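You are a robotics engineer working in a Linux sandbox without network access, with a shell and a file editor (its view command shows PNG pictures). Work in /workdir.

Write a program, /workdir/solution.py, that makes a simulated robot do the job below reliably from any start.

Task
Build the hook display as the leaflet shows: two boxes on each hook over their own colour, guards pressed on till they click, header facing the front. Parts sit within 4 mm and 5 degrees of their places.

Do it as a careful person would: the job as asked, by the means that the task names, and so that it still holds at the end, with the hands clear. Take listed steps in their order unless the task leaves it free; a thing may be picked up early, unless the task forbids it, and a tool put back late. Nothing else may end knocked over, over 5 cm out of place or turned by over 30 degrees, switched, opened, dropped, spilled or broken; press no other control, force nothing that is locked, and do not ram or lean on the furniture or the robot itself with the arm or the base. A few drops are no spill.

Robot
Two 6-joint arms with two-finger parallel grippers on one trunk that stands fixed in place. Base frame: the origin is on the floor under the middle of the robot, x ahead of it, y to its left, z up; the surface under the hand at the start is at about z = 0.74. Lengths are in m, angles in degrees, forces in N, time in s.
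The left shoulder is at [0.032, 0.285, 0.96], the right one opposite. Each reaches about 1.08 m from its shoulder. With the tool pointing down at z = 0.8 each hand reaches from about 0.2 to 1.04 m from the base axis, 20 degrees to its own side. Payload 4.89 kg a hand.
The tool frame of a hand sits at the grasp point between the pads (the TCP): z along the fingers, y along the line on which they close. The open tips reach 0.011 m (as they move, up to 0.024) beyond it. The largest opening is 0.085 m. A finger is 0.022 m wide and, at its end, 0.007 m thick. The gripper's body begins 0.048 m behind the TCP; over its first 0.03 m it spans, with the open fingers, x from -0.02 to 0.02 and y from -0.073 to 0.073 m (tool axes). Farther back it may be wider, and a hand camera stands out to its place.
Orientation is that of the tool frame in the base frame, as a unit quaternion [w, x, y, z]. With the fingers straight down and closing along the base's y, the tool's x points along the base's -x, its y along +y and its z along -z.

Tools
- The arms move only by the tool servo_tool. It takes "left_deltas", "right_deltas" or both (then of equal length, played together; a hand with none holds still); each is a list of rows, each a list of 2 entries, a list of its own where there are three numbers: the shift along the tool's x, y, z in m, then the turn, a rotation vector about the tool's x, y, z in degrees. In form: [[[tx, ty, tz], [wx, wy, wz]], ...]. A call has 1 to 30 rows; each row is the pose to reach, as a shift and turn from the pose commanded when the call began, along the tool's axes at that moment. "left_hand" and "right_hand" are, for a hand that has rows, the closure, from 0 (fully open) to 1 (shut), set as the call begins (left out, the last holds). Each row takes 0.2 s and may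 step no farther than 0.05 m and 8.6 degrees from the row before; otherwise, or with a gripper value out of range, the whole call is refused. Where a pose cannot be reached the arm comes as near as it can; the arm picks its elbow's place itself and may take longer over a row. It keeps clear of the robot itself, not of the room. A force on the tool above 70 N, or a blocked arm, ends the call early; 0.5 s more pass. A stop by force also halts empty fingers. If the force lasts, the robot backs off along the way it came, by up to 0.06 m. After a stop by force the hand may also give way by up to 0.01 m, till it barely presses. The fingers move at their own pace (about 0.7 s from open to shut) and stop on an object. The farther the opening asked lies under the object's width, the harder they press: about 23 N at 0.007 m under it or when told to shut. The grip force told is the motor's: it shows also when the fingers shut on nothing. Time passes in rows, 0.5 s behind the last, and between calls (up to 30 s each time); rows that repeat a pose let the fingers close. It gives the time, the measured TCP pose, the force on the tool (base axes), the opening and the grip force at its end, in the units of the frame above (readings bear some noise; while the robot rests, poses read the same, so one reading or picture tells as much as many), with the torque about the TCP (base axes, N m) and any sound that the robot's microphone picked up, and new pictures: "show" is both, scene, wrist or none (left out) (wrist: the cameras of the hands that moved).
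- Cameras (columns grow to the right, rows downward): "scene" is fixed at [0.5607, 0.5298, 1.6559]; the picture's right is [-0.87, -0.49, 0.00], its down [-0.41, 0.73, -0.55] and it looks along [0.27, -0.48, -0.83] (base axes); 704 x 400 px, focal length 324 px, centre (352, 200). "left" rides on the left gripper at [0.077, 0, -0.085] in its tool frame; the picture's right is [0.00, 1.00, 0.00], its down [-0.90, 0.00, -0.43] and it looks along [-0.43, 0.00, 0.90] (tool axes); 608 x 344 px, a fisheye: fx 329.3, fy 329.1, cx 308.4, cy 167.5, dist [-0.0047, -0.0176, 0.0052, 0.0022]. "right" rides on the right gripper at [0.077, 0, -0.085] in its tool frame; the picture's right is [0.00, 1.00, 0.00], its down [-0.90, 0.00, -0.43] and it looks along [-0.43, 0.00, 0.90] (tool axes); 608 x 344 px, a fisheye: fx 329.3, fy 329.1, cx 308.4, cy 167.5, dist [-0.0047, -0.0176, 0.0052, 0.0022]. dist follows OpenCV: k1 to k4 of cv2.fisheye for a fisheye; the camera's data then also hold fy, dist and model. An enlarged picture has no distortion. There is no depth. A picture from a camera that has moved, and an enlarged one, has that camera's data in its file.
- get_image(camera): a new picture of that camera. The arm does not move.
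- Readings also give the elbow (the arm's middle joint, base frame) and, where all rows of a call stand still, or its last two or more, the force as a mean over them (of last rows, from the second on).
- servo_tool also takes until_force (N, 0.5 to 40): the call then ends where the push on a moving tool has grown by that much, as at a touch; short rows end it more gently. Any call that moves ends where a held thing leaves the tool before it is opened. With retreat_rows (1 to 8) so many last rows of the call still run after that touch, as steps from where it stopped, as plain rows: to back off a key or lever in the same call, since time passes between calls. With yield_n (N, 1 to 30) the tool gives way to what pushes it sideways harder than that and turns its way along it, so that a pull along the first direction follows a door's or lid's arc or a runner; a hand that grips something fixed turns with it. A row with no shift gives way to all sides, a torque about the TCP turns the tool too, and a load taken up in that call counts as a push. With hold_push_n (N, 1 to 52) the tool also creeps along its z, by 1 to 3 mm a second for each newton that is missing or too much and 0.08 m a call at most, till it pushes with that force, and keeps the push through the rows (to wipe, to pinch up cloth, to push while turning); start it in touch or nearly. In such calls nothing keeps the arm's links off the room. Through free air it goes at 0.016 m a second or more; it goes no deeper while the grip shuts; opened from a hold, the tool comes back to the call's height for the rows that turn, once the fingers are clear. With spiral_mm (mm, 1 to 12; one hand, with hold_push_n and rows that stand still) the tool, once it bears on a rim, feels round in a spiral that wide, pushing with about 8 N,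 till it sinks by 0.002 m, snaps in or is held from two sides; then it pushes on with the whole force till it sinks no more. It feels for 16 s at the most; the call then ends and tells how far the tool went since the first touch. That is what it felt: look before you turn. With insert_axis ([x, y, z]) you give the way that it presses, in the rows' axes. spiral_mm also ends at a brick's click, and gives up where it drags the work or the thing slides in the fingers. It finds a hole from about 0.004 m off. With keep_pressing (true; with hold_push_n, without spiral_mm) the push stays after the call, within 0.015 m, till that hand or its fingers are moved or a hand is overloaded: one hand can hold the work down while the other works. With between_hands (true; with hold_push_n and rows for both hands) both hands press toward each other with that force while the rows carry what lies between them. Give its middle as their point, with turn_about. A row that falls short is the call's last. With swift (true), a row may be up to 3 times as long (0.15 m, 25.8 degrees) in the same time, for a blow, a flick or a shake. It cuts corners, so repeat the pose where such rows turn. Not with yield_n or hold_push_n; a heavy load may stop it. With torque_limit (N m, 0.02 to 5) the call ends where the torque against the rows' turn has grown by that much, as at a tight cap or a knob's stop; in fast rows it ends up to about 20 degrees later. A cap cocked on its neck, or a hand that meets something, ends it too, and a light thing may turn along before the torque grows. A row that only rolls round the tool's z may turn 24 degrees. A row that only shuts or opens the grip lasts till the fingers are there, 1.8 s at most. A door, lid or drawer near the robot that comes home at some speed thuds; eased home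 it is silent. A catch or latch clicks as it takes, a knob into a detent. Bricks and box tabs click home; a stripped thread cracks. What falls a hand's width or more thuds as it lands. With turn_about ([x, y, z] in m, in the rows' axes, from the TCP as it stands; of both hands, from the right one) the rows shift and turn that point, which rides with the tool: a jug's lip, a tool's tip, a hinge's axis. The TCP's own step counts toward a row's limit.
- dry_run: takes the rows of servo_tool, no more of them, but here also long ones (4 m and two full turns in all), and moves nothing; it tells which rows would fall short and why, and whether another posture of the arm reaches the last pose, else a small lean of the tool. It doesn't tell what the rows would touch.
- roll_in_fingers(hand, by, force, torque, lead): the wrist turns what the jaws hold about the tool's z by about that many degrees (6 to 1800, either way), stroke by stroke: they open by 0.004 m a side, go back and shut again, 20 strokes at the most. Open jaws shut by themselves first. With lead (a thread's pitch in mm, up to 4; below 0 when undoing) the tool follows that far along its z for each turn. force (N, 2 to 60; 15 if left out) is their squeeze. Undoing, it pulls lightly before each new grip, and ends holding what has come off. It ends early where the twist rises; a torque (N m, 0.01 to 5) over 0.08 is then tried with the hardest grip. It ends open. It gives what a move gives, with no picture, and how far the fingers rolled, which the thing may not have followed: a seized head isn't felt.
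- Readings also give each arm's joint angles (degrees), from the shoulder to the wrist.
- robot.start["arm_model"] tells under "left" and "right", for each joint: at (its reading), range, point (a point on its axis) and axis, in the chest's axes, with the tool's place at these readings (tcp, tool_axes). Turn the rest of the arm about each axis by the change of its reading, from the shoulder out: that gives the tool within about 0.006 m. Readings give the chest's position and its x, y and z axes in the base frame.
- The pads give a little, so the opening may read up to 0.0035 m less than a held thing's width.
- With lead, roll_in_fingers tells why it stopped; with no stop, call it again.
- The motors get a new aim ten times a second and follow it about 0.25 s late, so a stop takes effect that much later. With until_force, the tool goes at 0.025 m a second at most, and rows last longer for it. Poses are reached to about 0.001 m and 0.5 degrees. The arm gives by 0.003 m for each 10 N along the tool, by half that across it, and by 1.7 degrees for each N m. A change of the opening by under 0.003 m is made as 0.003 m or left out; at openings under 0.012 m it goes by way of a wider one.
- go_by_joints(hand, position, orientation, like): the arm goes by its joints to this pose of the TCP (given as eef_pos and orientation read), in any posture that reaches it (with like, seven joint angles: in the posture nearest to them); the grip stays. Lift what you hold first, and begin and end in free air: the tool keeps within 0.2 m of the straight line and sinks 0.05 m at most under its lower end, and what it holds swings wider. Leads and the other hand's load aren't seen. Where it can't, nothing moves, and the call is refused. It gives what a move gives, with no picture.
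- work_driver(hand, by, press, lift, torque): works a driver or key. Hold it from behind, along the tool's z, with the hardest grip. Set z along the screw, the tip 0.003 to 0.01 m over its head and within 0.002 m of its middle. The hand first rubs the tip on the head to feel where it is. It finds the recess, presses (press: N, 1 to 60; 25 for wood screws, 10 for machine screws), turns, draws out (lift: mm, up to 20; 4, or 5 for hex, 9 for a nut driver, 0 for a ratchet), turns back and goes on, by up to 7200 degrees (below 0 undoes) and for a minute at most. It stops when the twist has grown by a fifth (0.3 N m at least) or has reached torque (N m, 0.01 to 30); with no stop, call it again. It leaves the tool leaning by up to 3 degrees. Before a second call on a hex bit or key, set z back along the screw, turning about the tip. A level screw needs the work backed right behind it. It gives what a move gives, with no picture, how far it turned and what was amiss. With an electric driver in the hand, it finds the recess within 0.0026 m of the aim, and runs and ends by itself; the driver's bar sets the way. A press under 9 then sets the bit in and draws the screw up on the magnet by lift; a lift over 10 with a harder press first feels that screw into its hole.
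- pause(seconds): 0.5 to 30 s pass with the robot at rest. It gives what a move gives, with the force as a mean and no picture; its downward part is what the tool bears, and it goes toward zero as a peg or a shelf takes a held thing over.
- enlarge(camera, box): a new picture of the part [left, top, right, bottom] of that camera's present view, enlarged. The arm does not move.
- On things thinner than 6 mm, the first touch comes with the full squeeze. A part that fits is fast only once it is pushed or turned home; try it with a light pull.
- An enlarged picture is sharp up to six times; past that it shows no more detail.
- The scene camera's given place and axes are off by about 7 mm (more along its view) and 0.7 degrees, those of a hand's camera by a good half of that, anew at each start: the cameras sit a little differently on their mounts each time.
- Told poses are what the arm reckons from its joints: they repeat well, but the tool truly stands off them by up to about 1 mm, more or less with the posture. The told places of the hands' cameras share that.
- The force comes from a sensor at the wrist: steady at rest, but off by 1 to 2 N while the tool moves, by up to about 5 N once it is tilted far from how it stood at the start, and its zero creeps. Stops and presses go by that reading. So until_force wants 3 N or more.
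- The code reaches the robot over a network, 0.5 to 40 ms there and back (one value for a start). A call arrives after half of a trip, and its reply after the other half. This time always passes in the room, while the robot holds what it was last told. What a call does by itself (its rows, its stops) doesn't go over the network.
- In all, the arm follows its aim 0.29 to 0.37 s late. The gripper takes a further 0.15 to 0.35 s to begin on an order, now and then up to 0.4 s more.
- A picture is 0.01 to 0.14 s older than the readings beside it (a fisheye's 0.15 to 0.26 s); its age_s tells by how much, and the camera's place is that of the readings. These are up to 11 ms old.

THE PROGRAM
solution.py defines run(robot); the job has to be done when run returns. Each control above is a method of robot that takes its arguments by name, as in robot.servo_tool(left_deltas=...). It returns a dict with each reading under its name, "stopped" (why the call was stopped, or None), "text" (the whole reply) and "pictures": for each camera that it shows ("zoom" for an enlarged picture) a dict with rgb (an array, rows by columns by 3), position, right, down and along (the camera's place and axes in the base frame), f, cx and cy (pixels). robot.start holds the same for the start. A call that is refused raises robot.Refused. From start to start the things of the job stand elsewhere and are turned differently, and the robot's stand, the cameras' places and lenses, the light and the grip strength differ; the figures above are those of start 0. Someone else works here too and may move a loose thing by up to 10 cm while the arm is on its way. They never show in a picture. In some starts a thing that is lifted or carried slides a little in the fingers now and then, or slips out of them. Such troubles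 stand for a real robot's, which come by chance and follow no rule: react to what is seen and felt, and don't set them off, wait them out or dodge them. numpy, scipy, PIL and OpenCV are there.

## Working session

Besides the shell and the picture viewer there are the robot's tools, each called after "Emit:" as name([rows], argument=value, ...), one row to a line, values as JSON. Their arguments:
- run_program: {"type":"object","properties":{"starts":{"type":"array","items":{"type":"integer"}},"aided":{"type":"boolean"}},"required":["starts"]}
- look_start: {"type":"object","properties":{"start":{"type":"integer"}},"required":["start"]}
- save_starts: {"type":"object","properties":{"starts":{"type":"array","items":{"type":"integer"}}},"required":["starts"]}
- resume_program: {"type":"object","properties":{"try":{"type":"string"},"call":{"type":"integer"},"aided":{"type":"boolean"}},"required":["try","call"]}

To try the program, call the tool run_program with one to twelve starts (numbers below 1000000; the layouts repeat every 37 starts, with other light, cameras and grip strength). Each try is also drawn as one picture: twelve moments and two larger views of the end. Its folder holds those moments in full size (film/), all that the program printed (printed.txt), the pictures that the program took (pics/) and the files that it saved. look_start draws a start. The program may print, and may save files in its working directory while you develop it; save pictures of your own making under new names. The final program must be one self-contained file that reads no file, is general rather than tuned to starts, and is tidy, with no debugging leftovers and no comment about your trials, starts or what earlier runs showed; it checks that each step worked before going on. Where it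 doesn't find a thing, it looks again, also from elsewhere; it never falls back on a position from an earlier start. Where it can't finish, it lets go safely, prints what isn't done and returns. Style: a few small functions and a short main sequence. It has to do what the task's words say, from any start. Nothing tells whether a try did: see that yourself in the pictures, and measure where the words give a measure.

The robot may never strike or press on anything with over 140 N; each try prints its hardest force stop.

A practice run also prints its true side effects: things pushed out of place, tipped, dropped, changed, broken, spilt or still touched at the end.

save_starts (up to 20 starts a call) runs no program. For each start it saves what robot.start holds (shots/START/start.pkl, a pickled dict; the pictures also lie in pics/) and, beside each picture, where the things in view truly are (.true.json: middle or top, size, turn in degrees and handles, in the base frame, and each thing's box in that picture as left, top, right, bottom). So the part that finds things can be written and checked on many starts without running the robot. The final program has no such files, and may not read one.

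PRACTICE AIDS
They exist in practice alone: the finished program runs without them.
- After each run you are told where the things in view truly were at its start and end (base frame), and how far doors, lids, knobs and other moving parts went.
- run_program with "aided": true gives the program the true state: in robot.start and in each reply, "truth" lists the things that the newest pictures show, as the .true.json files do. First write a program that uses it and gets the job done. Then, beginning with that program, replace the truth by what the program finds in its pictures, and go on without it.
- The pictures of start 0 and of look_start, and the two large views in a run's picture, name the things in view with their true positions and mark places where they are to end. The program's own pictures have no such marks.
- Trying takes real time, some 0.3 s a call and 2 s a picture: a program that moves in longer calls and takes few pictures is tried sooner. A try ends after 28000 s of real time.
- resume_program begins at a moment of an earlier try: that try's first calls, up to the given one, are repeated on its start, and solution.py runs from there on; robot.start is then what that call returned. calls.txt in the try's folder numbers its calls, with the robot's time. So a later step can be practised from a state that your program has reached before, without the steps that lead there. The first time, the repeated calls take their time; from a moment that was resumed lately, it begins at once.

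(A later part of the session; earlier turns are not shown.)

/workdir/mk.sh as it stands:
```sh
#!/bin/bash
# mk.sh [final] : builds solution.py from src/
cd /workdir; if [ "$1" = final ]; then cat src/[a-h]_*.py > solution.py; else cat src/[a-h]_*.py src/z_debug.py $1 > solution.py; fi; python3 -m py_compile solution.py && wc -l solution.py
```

```bash
cd /workdir && ./mk.sh final && sed -n 1,520p solution.py
```

```text
1964 solution.py
"""Builds the hook display: panel, hooks, boxes, guards and header, in the leaflet's order.

Poses are 4x4 matrices in metres. A cuboid is the 4x4 matrix that maps the cube [-1, 1]^3 onto it.
Each part's own frame has x pointing to the back of the finished display, y to the left and z up.
"""
import collections
import contextlib
import dataclasses
import functools
import itertools

import cv2
import numpy as np
from scipy.optimize import least_squares
from scipy.spatial import ConvexHull, KDTree
from scipy.spatial.transform import Rotation

X, Y, Z = np.eye(3)
MM = 0.001
TABLE = 0.74
norm, inv = np.linalg.norm, np.linalg.inv


class Trouble(Exception):
    """A step did not work."""


# ---------------------------------------------------------------- geometry

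def pose(position=(0, 0, 0), rotvec=(0, 0, 0)):
    """One pose, or a stack of poses if the arguments are stacks."""
    position, rotvec = np.broadcast_arrays(np.asarray(position, float), np.asarray(rotvec, float))
    T = np.tile(np.eye(4), position.shape[:-1] + (1, 1))
    T[..., :3, :3] = Rotation.from_rotvec(rotvec.copy()).as_matrix()
    T[..., :3, 3] = position
    return T


def shift(x=0, y=0, z=0):
    """A translation given in millimetres."""
    T = np.eye(4)
    T[:3, 3] = x * MM, y * MM, z * MM
    return T


def turn(axis, degrees):
    return pose(rotvec=np.multiply.outer(np.radians(degrees), axis))


def rotvec_of(T):
    return Rotation.from_matrix(T[..., :3, :3]).as_rotvec()


def apply(T, points):
    return points @ T[..., :3, :3].swapaxes(-1, -2) + (T[..., None, :3, 3] if T.ndim > 2 else T[:3, 3])


def unit(v):
    return v / (norm(v, axis=-1, keepdims=True) + 1e-12)


def apart(A, B):
    """Distance in metres and angle in degrees between two poses."""
    return norm(A[:3, 3] - B[:3, 3]), np.degrees(norm(rotvec_of(inv(A) @ B)))


def between(A, B, share):
    """Poses on the straight way from A to B."""
    share = np.asarray(share, float)[..., None]
    T = A @ pose(rotvec=share * rotvec_of(inv(A) @ B))
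    T[..., :3, 3] = A[:3, 3] + share * (B[:3, 3] - A[:3, 3])
    return T


def block(x0, x1, y0, y1, z0, z1):
    """A cuboid given by its limits in millimetres."""
    half = np.abs([x1 - x0, y1 - y0, z1 - z0]) * MM / 2
    return shift((x0 + x1) / 2, (y0 + y1) / 2, (z0 + z1) / 2) @ np.diag([*half, 1])


def bar(p, q, across, half_across, half_thick, overhang=0.0):
    """A cuboid that runs from p to q."""
    along = unit(q - p)
    third = along[[1, 2, 0]] * across[[2, 0, 1]] - along[[2, 0, 1]] * across[[1, 2, 0]]
    T = np.eye(4)
    T[:3] = np.array([along * (norm(q - p) / 2 + overhang), across * half_across, third * half_thick, (p + q) / 2]).T
    return T


def widened(cuboids, margin):
    wider = cuboids.copy()
    wider[:, :3, :3] *= 1 + margin / norm(cuboids[:, :3, :3], axis=1, keepdims=True)
    return wider


def corners(cuboids):
    return apply(np.reshape(cuboids, (-1, 4, 4)), np.array(list(itertools.product((-1.0, 1.0), repeat=3)))).reshape(-1, 3)


def clearance(a, b, enough=0.03):
    """The least gap between two stacks of cuboids, by separating axes; negative where they overlap."""
    offset = b[None, :, :3, 3] - a[:, None, :3, 3]
    extent = np.abs(a[:, None, :3, :3]).sum(-1) + np.abs(b[:, :3, :3]).sum(-1)
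    i, j = np.nonzero((np.abs(offset) - extent).max(-1) < enough)
    if not len(i):
        return enough
    A, B = a[i, :3, :3], b[j, :3, :3]
    u, v = unit(A.swapaxes(1, 2)), unit(B.swapaxes(1, 2))
    axes = np.concatenate([u, v, np.cross(u[:, :, None], v[:, None]).reshape(-1, 9, 3)], 1)
    axes = np.where(norm(axes, axis=-1, keepdims=True) < 1e-4, u[:, :1], unit(axes))
    gaps = np.abs(axes @ offset[i, j, :, None])[..., 0] - np.abs(axes @ A).sum(-1) - np.abs(axes @ B).sum(-1)
    return min(enough, gaps.max(1).min())


def behind(eye, points, cuboids):
    """For each cuboid and each point, whether the cuboid hides the point from the eye."""
    local = inv(cuboids)
    start = apply(local, eye[None])
    ray = apply(local, points) - start + 1e-12
    near, far = (-np.sign(ray) - start) / ray, (np.sign(ray) - start) / ray
    inside = np.minimum(far.min(-1), 1) - np.maximum(near.max(-1), 0)
    return inside * norm(points - eye, axis=1) > 1.2 * MM

# ---------------------------------------------------------------- the arms

UPPER_ARM, FOREARM, WRIST_ASIDE, WRIST_LINK, HAND_LENGTH = 0.425, 0.392, 0.134, 0.1, 0.242
WIDEST = 0.085
CAMERA_PLACE = np.array([0.077, 0, -0.085])
POINT_DOWN = np.diag([-1.0, 1.0, -1.0, 1.0])
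RISES = (0, 0.03, 0.07, 0.12, 0.18, 0.25, 0.33)
MIRROR = np.diag([1.0, -1.0, 1.0, 1.0])
HAND_BODY = np.array([block(-17, 17, -21, 21, -75, -51), block(-22, 22, -44, 44, -105, -72),
                      block(-39, 39, -39, 39, -165, -100), block(-60, -35, -19, 19, -132, -86),
                      shift(84, 0, -103) @ turn(Y, -25.5) @ block(-19, 19, -20, 20, -19, 19),
                      block(38, 75, -8, 8, -136, -108), block(-46, 46, -46, 46, -305, -165)])


def fingertip(gap):
    """How far the fingers reach beyond the TCP at this opening."""
    return np.interp(gap / MM, [0, 26, 50, 60, 66, 85], [24, 23.8, 20.9, 18.8, 17.2, 11]) * MM


@functools.lru_cache(64)
def hand_cuboids(gap):
    half, tip = gap / MM / 2, fingertip(gap) / MM
    root, knuckle = np.array([0, half + 7, tip - 44]) * MM, np.array([0, half + 30, tip - 50]) * MM
    finger = np.array([block(-11, 11, half, half + 7.5, tip - 38, tip - 2), block(-8, 8, half, half + 7.5, tip - 4, tip),
                       block(-9, 9, half + 7, half + 13.5, tip - 45, tip - 6),
                       bar(root, knuckle, X, 0.015, 0.007), bar(root, np.array([0, 0.013, -0.082]), X, 0.02, 0.006),
                       bar(knuckle, np.array([0, 0.058 + 0.1 * gap, -0.067 - 0.3 * gap]), X, 0.017, 0.008, 0.007)])
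    return np.concatenate([finger, MIRROR @ finger, HAND_BODY])


def camera_pose(picture):
    """The pose whose axes are a picture's right, down and along."""
    T = np.eye(4)
    T[:3] = np.array([picture[key] for key in ('right', 'down', 'along', 'position')]).T
    return T


class Arm:
    """One arm: its kinematics, its shape, its camera and its moves."""

    def __init__(self, robot, name):
        self.robot, self.name, self.other = robot, name, None
        self.side = 1 if name == 'left' else -1
        self.base = np.array([0.06, 0.42 * self.side, 0.96])
        self.home = pose([0.5, 0.4 * self.side, 1.1]) @ POINT_DOWN
        self.grip = self.held = self.grasp = self.held_gap = self.taken_from = None
        self.read(robot.start)
        self.aim = self.tool
        self.lens = robot.start['pictures'][name]
        self.mount = pose(CAMERA_PLACE, rotvec_of(inv(self.tool) @ camera_pose(self.lens)))
        self.mount_error, self.white_balance = np.zeros(6), None

    def joints(self, T, reserve=0):
        """Azimuth, shoulder, elbow, hand pitch, hand yaw and roll for a tool pose.

        None if it is out of reach, or leaves a joint less than reserve degrees from its limit.
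        """
        wrist = T[:3, 3] - HAND_LENGTH * T[:3, 2] - self.base
        radius = np.hypot(wrist[0], wrist[1])
        if radius < 0.23 + 0.005 * reserve:
            return None
        azimuth = np.arctan2(wrist[1], wrist[0]) + self.side * np.arcsin(WRIST_ASIDE / radius)
        c, s = np.cos(azimuth), np.sin(azimuth)
        x, _, z = (np.array([[c, s, 0], [-s, c, 0], [0, 0, 1]]) @ T[:3, :3]).T
        pitch, yaw = np.arctan2(-z[0], -z[2]), np.arccos(np.clip(-self.side * z[1], -1, 1))
        out = c * wrist[0] + s * wrist[1] - WRIST_LINK * np.cos(pitch)
        up = wrist[2] + WRIST_LINK * np.sin(pitch)
        bend = (out ** 2 + up ** 2 - UPPER_ARM ** 2 - FOREARM ** 2) / (2 * UPPER_ARM * FOREARM)
        elbow = np.arccos(np.clip(bend, -1, 1))
        shoulder = np.arctan2(out, up) - np.arctan2(FOREARM * np.sin(elbow), UPPER_ARM + FOREARM * bend)
        link = np.array([np.cos(pitch), 0, -np.sin(pitch)])
        roll = np.arctan2(self.side * link @ np.cross(x, z), -link @ x)
        angles = np.degrees([elbow, shoulder + elbow - pitch, yaw, roll, pitch])
        if np.any(angles - reserve < [12, -24, 13, -174, -114]) or np.any(angles + reserve > [152, 254, 164, 174, 114]):
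            return None
        return np.array([azimuth, shoulder, elbow, pitch, yaw, roll])

    def skeleton(self, q):
        """The arm's sideways axis and its joints' places, from the elbow to the wrist."""
        azimuth, shoulder, elbow, pitch = q[:4]
        out = np.array([np.cos(azimuth), np.sin(azimuth), 0])
        inward = self.side * np.array([out[1], -out[0], 0])
        a = self.base + UPPER_ARM * (np.sin(shoulder) * out + np.cos(shoulder) * Z)
        b = a + FOREARM * (np.sin(shoulder + elbow) * out + np.cos(shoulder + elbow) * Z)
        c = b + WRIST_ASIDE * inward
        return inward, a, b, c, c + WRIST_LINK * (np.cos(pitch) * out - np.sin(pitch) * Z)

    def tool_at(self, q):
        azimuth, _, _, pitch, yaw, roll = np.degrees(q)
        T = turn(Z, azimuth) @ turn(Y, pitch) @ turn(X, self.side * (yaw - 90)) @ POINT_DOWN @ turn(Z, -self.side * roll)
        T[:3, 3] = self.skeleton(q)[-1] + HAND_LENGTH * T[:3, 2]
        return T

    def links(self, q):
        """Upper arm, forearm and the two wrist housings as cuboids."""
        inward, a, b, c, d = self.skeleton(q)
        return np.array([bar(self.base + 0.138 * inward, a + 0.138 * inward, inward, 0.07, 0.06, 0.06),
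                         bar(a, b, inward, 0.062, 0.05, 0.048),
                         bar(b, c, unit(d - c), 0.048, 0.048), bar(c, d, inward, 0.048, 0.048, 0.05)])

    def shape(self, T, gap):
        """The arm and its hand at a tool pose, as cuboids."""
        hand, q = T @ hand_cuboids(round(gap, 3)), self.joints(T)
        return hand if q is None else np.concatenate([hand, self.links(q)])

    def body(self):
        return self.shape(self.tool, self.gap)

    def read(self, reply):
        rotation = Rotation.from_quat(np.roll(reply[self.name + '_orientation'], -1))
        self.tool = pose(reply[self.name + '_eef_pos'], rotation.as_rotvec())
        self.force = np.array(reply[self.name + '_ft_force'], float)
        self.gap = float(reply[self.name + '_finger_gap'])
        self.heard = reply['text'].partition('heard:')[2]
        if self.held:
            self.held.pose = self.tool @ self.grasp

    def servo(self, poses, gap=None, **options):
        """Goes through up to 30 poses; returns why it was stopped, or None."""
        steps = inv(self.aim) @ np.array(poses)
        options[self.name + '_deltas'] = np.stack([steps[:, :3, 3], np.degrees(rotvec_of(steps))], 1).tolist()
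        if gap is not None:
            options[self.name + '_hand'] = float(np.clip(1 - gap / WIDEST, 0, 1))
        force_before = self.force
        reply = self.robot.servo_tool(**options)
        self.read(reply)
        self.other.read(reply)
        distance, angle = apart(poses[-1], self.tool)
        stopped = reply['stopped'] or ('fell short' if distance > 0.02 or angle > 5 else None)
        touching = norm(self.force - force_before) > 3 or norm(self.force) > 7
        self.aim = self.tool if stopped else poses[-1] if touching else between(poses[-1], self.tool, 0.5)
        if self.held and (self.gap < self.held_gap - 2 * MM or 'left the tool' in str(stopped)):
            thing, self.held = self.held, None
            thing.doubtful = True
            raise Trouble(f'the {thing.kind.name} slipped out of the fingers')
        return stopped

    def follow(self, waypoints, step=0.04, settle=1, **options):
        """Goes along straight lines through the waypoints, at most one step a row, and settles."""
        rows, last = [], self.aim
        for T in waypoints:
            distance, angle = apart(last, T)
            count = int(np.ceil(max(distance / step, angle / 7.5) - 1e-6))
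            rows += list(between(last, T, np.arange(1, count + 1) / count)) if count else []
            last = T
        rows += [last] * settle
        for first in range(0, len(rows), 30):
            stopped = self.servo(rows[first:first + 30], **options)
            if stopped:
                return stopped
        return None

    def go(self, waypoints, step=0.04):
        """Follows waypoints through free air and comes to rest."""
        if stopped := self.follow(waypoints, step, settle=2):
            raise Trouble(f'the {self.name} arm was stopped: {stopped}')

    def set_gap(self, gap):
        self.servo([self.aim], gap)

    def room(self, T, gap, obstacles, load=None, reserve=4):
        """The clearance that the arm, its hand and its load have at a tool pose; negative where it cannot be."""
        q = self.joints(T, reserve)
        if q is None:
            return -np.inf
        hand, links = T @ hand_cuboids(round(gap, 3)), self.links(q)
        carried = hand[:-1] if load is None else np.concatenate([hand[:-1], T @ load])
        return min(clearance(carried, obstacles), clearance(np.concatenate([hand[-1:], links]), obstacles) - 0.008,
                   2 * clearance(carried, links[:2]))

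    def room_along(self, waypoints, gap, obstacles, load=None):
        """The least clearance on the straight lines through the waypoints."""
        least = self.room(waypoints[0], gap, obstacles, load)
        for A, B in zip(waypoints, waypoints[1:]):
            if least < 0:
                break
            count = int(norm(A[:3, 3] - B[:3, 3]) / 0.018) + 1
            for T in between(A, B, np.arange(1, count + 1) / count):
                least = min(least, self.room(T, gap, obstacles, load))
        return least

    def swing(self, A, B, straight):
        """Poses from A to B that turn the hand by its joints, with the TCP on a straight line if asked."""
        qa, qb = self.joints(A), self.joints(B)
        if qa is None or qb is None:
            return None
        count = int(max(apart(A, B)[0] / 0.03, norm(np.degrees(qb - qa)[[0, 3, 4, 5]]) / 6.5)) + 1
        share = np.arange(1, count + 1) / count
        poses = np.array([self.tool_at(qa + s * (qb - qa)) for s in share])
        if straight:
            poses[:, :3, 3] = between(A, B, share)[:, :3, 3]
        return list(poses)

    def route(self, start, goal, gap, obstacles, load=None, margin=0.016):
        """The lowest free way from start to goal as a list of poses, or None. It may rise and draw in at both ends."""
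        ends = [(T[:3, 3], self.room(T, gap, obstacles, load, 0)) for T in (start, goal)]
        if ends[0][1] < -0.01 or ends[1][1] < -0.003:
            return None

        def free(T):
            wanted = min(margin, *(room + 0.2 * norm(T[:3, 3] - p) for p, room in ends)) - 0.002
            return self.room(T, gap, obstacles, load, 0) >= max(wanted, -0.01)

        def passable(poses):
            return (poses and all(map(free, poses[::4])) and all(map(free, poses))
                    and np.abs(np.diff([self.joints(T) for T in poses], axis=0)).max(initial=0) < 0.45)

        @functools.cache
        def escapes(end, up):
            T = (start, goal)[end]
            share = np.linspace(0, 1, 2 + int(up / 0.025))[:, None]
            inward = unit((self.base - T[:3, 3]) * [1, 1, 0])
            ways = (list(pose(share * up * Z + share ** 2 * back * inward) @ T) for back in (0, 0.02, 0.04, 0.08, 0.14, 0.2))
            return list(itertools.islice(filter(passable, ways), 2))

        for rises in sorted(itertools.product(RISES, repeat=2), key=sum):
            for out, home, straight in itertools.product(escapes(0, rises[0]), escapes(1, rises[1]), (True, False)):
                if passable(across := self.swing(out[-1], home[-1], straight)):
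                    return out + across + home[::-1]
        return self.route(start, goal, gap, obstacles, load, margin / 2) if margin > 0.005 else None

# ---------------------------------------------------------------- the parts

def slab(*limits, bevel=0):
    """The corners of a cuboid given in millimetres, with its edges bevelled if asked."""
    insets = bevel * np.kron(1 - np.eye(3), [1, -1]) if bevel else np.zeros((1, 6))
    return corners([block(*(limits + inset)) for inset in insets])


def lathe(*rings):
    """A round solid about z from (height, radius) rings in millimetres."""
    angles = np.radians(np.arange(10, 360, 20))
    return np.array([(r * np.cos(a), r * np.sin(a), z) for z, r in rings for a in angles]) * MM


def rectangle(width, height):
    return np.array([(-width, -height, 0), (width, -height, 0), (width, height, 0), (-width, height, 0)]) * MM / 2


class Kind:
    """The shape of a part: convex solids for collisions, and points along its edges for finding it in pictures.

    marks are printed or cut outlines, each a pose whose z is the face's normal and a polygon in that pose.
    downs are the directions that can point down when it lies on the table; twins is its symmetry about z.
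    least is the share of its edges that pictures must show for it to count as seen.
    """

    def __init__(self, name, colour, solids, marks=(), spacing=6, downs=(-Z,), twins=1, least=0.45):
        self.name, self.colour, self.spacing, self.least = name, colour, spacing * MM, least
        self.twins = turn(Z, np.arange(twins) * 360 / twins)
        self.cuboids = np.array([block(*np.stack([s.min(0), s.max(0)], 1).ravel() / MM) for s in solids])
        self.hull = ConvexHull(np.concatenate(solids))
        self.centre = (self.hull.min_bound + self.hull.max_bound) / 2
        self.postures = [self.standing(down) for down in downs]
        edges = [edge + (part,) for part, solid in enumerate(solids) for edge in self.edges_of(solid)]
        for T, polygon in marks:
            outline = apply(T, polygon)
            edges += [(a, b, T[:3, 2], T[:3, 2], True, -1) for a, b in zip(outline, np.roll(outline, 1, 0))]
        samples = [(a + (b - a) * (k + 0.5) / count, unit(b - a), (m, n), sharp, part) for a, b, m, n, sharp, part in edges
                   for count in [max(1, int(norm(b - a) / self.spacing))] for k in range(count)]
        samples = [s for s in samples if not self.covered(s[0], s[2], s[4])]
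        order = np.random.default_rng(0).permutation(len(samples))
        self.points, self.tangents, self.normals, self.sharp, self.part = (np.array(c)[order] for c in zip(*samples))

    @staticmethod
    def edges_of(solid):
        hull = ConvexHull(solid)
        for i, (face, neighbours) in enumerate(zip(hull.simplices, hull.neighbors)):
            for k, j in enumerate(neighbours):
                m, n = hull.equations[[i, j], :3]
                if i < j and m @ n < 0.999:
                    yield (*solid[np.delete(face, k)], m, n, m @ n < 0.6)

    def covered(self, point, normals, part):
        """Whether another solid of this part joins on at an edge point."""
        probes = point + 0.3 * MM * np.array([normals[0] - normals[1] / 2, normals[1] - normals[0] / 2])
        inside = np.abs(apply(inv(self.cuboids), probes)).max(-1).min(-1) < 1
        return part >= 0 and np.delete(inside, part).any()

    def showing(self, eye, samples):
        """Which edge samples are outlines or creases for an eye, or a stack of eyes, in the part's frame."""
        normals = self.normals[samples]
        first, second = (eye @ n.T > (n * self.points[samples]).sum(-1) for n in (normals[:, 0], normals[:, 1]))
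        return (first != second) | (first & second & self.sharp[samples])

    def standing(self, down):
        """The pose in which the part lies on the plane z = 0 with about this direction pointing down."""
        face = self.hull.equations[np.argmax(self.hull.equations[:, :3] @ down)]
        axis = np.cross(face[:3], -Z)
        T = pose(rotvec=unit(axis if norm(axis) > 1e-6 else Y) * np.arccos(np.clip(-face[2], -1, 1)))
        T[:3, 3] = -apply(T, self.centre) * [1, 1, 0] - face[3] * Z
        return T


def on_faces(half_thickness, y, z):
    """Poses for marks on a part's front and back face; their x is the part's y or -y, their y is up."""
    return [turn(Z, a) @ shift(half_thickness, y, z) @ turn(Z, 90) @ turn(X, 90) for a in (0, 180)]


def box_kind(colour):
    hole = np.array([(-7, 0, 0), (7, 0, 0), (7, 7, 0), (0, 13.5, 0), (-7, 7, 0)]) * MM
    tab = np.concatenate([slab(-1.25, 1.25, -22, 22, 70, 90), slab(-1.25, 1.25, -18, 18, 70, 94)])
    return Kind(colour + ' box', colour, [slab(-11, 11, -25, 25, 0, 70), tab],
                [(T, rectangle(42.5, 25.5)) for T in on_faces(11, 0, 51.2)] + [(T, hole) for T in on_faces(1.25, 0, 75)],
                downs=(-Z, X, Y), twins=2)


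HOOK_PLACES = (76, 0, -76)
LABELS = [shift(-58.2, y, 16.7) for y in HOOK_PLACES]
PEG_HOLES = np.array([on_faces(3, 18.43 * (column - 5.5), 145.4 - 18 * row) for column in range(12) for row in range(7)])
ROD_TIP = np.array([-84.5, 0, -31]) * MM
BOXES = {colour: box_kind(colour) for colour in ('teal', 'yellow', 'red')}
FOOT = Kind('foot', 'dark', [slab(-78, 78, -128, 128, 0, 16, bevel=1.6), slab(29, 51, -122, 122, 16, 46)],
            [(T, rectangle(28.4, 62.5)) for T in LABELS], spacing=8)
PANEL = Kind('panel', 'any', [slab(-3, 3, -114, 114, 0, 157)]
             + [slab(-3, 3, s * a, s * b, 157, 165) for s in (1, -1) for a, b in ((10.7, 65.3), (86.7, 114))]
             + [slab(-3, 3, s * 25, s * 51, 165, 179) for s in (1, -1)],
             [(T, rectangle(3.6, 3.6)) for faces in PEG_HOLES for T in faces], downs=(X,), twins=2)
HOOK = Kind('hook', 'any',
            [slab(-6.5, -3.5, -10, 10, -39, -3), slab(-6.5, 6.5, -10, 10, -3, 0), slab(3.5, 6.5, -10, 10, -22, -3),
             apply(shift(z=-31) @ turn(Y, -90), lathe((6.5, 2.5), (82, 2.5), (84.5, 1)))],
            spacing=4, downs=(-Z - 0.1 * X, Y - 0.1 * X, -Y - 0.1 * X, X - 0.6 * Z, X, Z - 0.3 * X), least=0.55)
GUARD = Kind('guard', 'orange', [lathe((0, 9), (17.5, 9), (20, 7))],
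             [(turn(X, 180), lathe((0, 4.2))[::2])], spacing=4, downs=(-Z, X, Z), twins=24)
HEADER = Kind('header', 'blue', [slab(-9, 9, -110, 110, 0, 18),
                                 np.concatenate([slab(-2, 2, -110, 110, 18, 50), slab(-2, 2, -104, 104, 18, 56)])],
              spacing=8, downs=(-Z, X + 0.2 * Z), twins=2)
HOLDER = Kind('panel holder', 'wood', [slab(-30, 30, -125, 125, 0, 26)], spacing=8, twins=2, least=0.5)
REST = Kind('hook rest', 'wood', [slab(-29, 29, -75, 75, 0, 8), slab(8, 14, -75, 75, 8, 56)])
LEAFLET = Kind('leaflet', 'any', [slab(0, 3, -210, 210, 0, 297)], spacing=12)


class Thing:
    """A part and where it is believed to be."""

    def __init__(self, kind, place):
        self.kind, self.pose = kind, place
        self.on_display = self.doubtful = False

    def cuboids(self):
        return self.pose @ self.kind.cuboids

    def centre(self):
        return apply(self.pose, self.kind.centre)

    def outline(self):
        """A few points spread over the part's edges."""
        return apply(self.pose, self.kind.points[self.kind.part >= 0][:40])


# ---------------------------------------------------------------- seeing

#            hue (degrees), saturation, brightness
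COLOURS = {'red': ((-18, 11), (0.38, 1), (0.1, 1)), 'orange': ((15, 30), (0.58, 1), (0.2, 1)),
           'wood': ((26, 40), (0.3, 0.62), (0.15, 1)), 'yellow': ((38, 56), (0.5, 1), (0.15, 1)),
           'teal': ((170, 199), (0.33, 1), (0.1, 1)), 'blue': ((208, 228), (0.46, 1), (0.08, 1)),
           'dark': ((-30, 330), (0, 0.5), (0, 0.48)), 'any': ((-30, 330), (0, 1), (0, 1))}
DIRECTIONS = 12


def sample(image, pixels):
    """Interpolated values of an image at an (n, m, 2) array of pixel positions."""
    return cv2.remap(image, pixels.astype(np.float32), None, cv2.INTER_LINEAR)


def white_balance(rgb):
    """Gains that take out a camera's colour cast, from a picture that shows mostly the pale table."""
    pale = (rgb[..., 1] > np.median(rgb[..., 1])) & (rgb.min(2) > 0.7 * rgb.max(2))
    table = np.median(rgb[pale], axis=0)
    return (np.array([1, 1, 0.925]) * table[1] / table).astype(np.float32)


class View:
    """A picture from a hand's camera, with its edges and colours."""

    def __init__(self, picture, arm, robot_body):
        self.arm = arm
        self.robot_body = robot_body[norm(robot_body[:, :3, 3] - picture['position'], axis=1) > 0.045]
        self.f, self.middle = picture['f'], np.array([picture['cx'], picture['cy']]) - 0.5
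        self.told = camera_pose(picture)
        rgb = cv2.GaussianBlur(np.asarray(picture['rgb'], np.float32) / 255, (0, 0), 0.9)
        if arm.white_balance is None:
            arm.white_balance = white_balance(rgb)
        rgb = np.minimum(rgb * arm.white_balance, 1)
        self.size = np.array(rgb.shape[1::-1])
        self.hsv = cv2.cvtColor(rgb, cv2.COLOR_RGB2HSV)
        self.hsv[..., 0] = (self.hsv[..., 0] + 30) % 360 - 30
        self.lab = cv2.cvtColor(rgb, cv2.COLOR_RGB2LAB)
        dx, dy = (cv2.Sobel(self.lab, cv2.CV_32F, *order, scale=1 / 8) for order in ((1, 0), (0, 1)))
        xx, xy, yy = (dx * dx).sum(2), (dx * dy).sum(2), (dy * dy).sum(2)
        angle = np.arctan2(2 * xy, xx - yy) / 2
        strength = np.sqrt((xx + yy + np.hypot(xx - yy, 2 * xy)) / 2)
        self.noise = max(0.2, float(np.percentile(strength, 40)))
        slopes = [(100 * strength * f(angle)).astype(np.int16) for f in (np.cos, np.sin)]
        self.edges = cv2.Canny(*slopes, 250 * self.noise, 450 * self.noise, L2gradient=True) > 0
        self.edge_direction = (angle / np.pi + 0.5) * DIRECTIONS
        self.distances = {}
```

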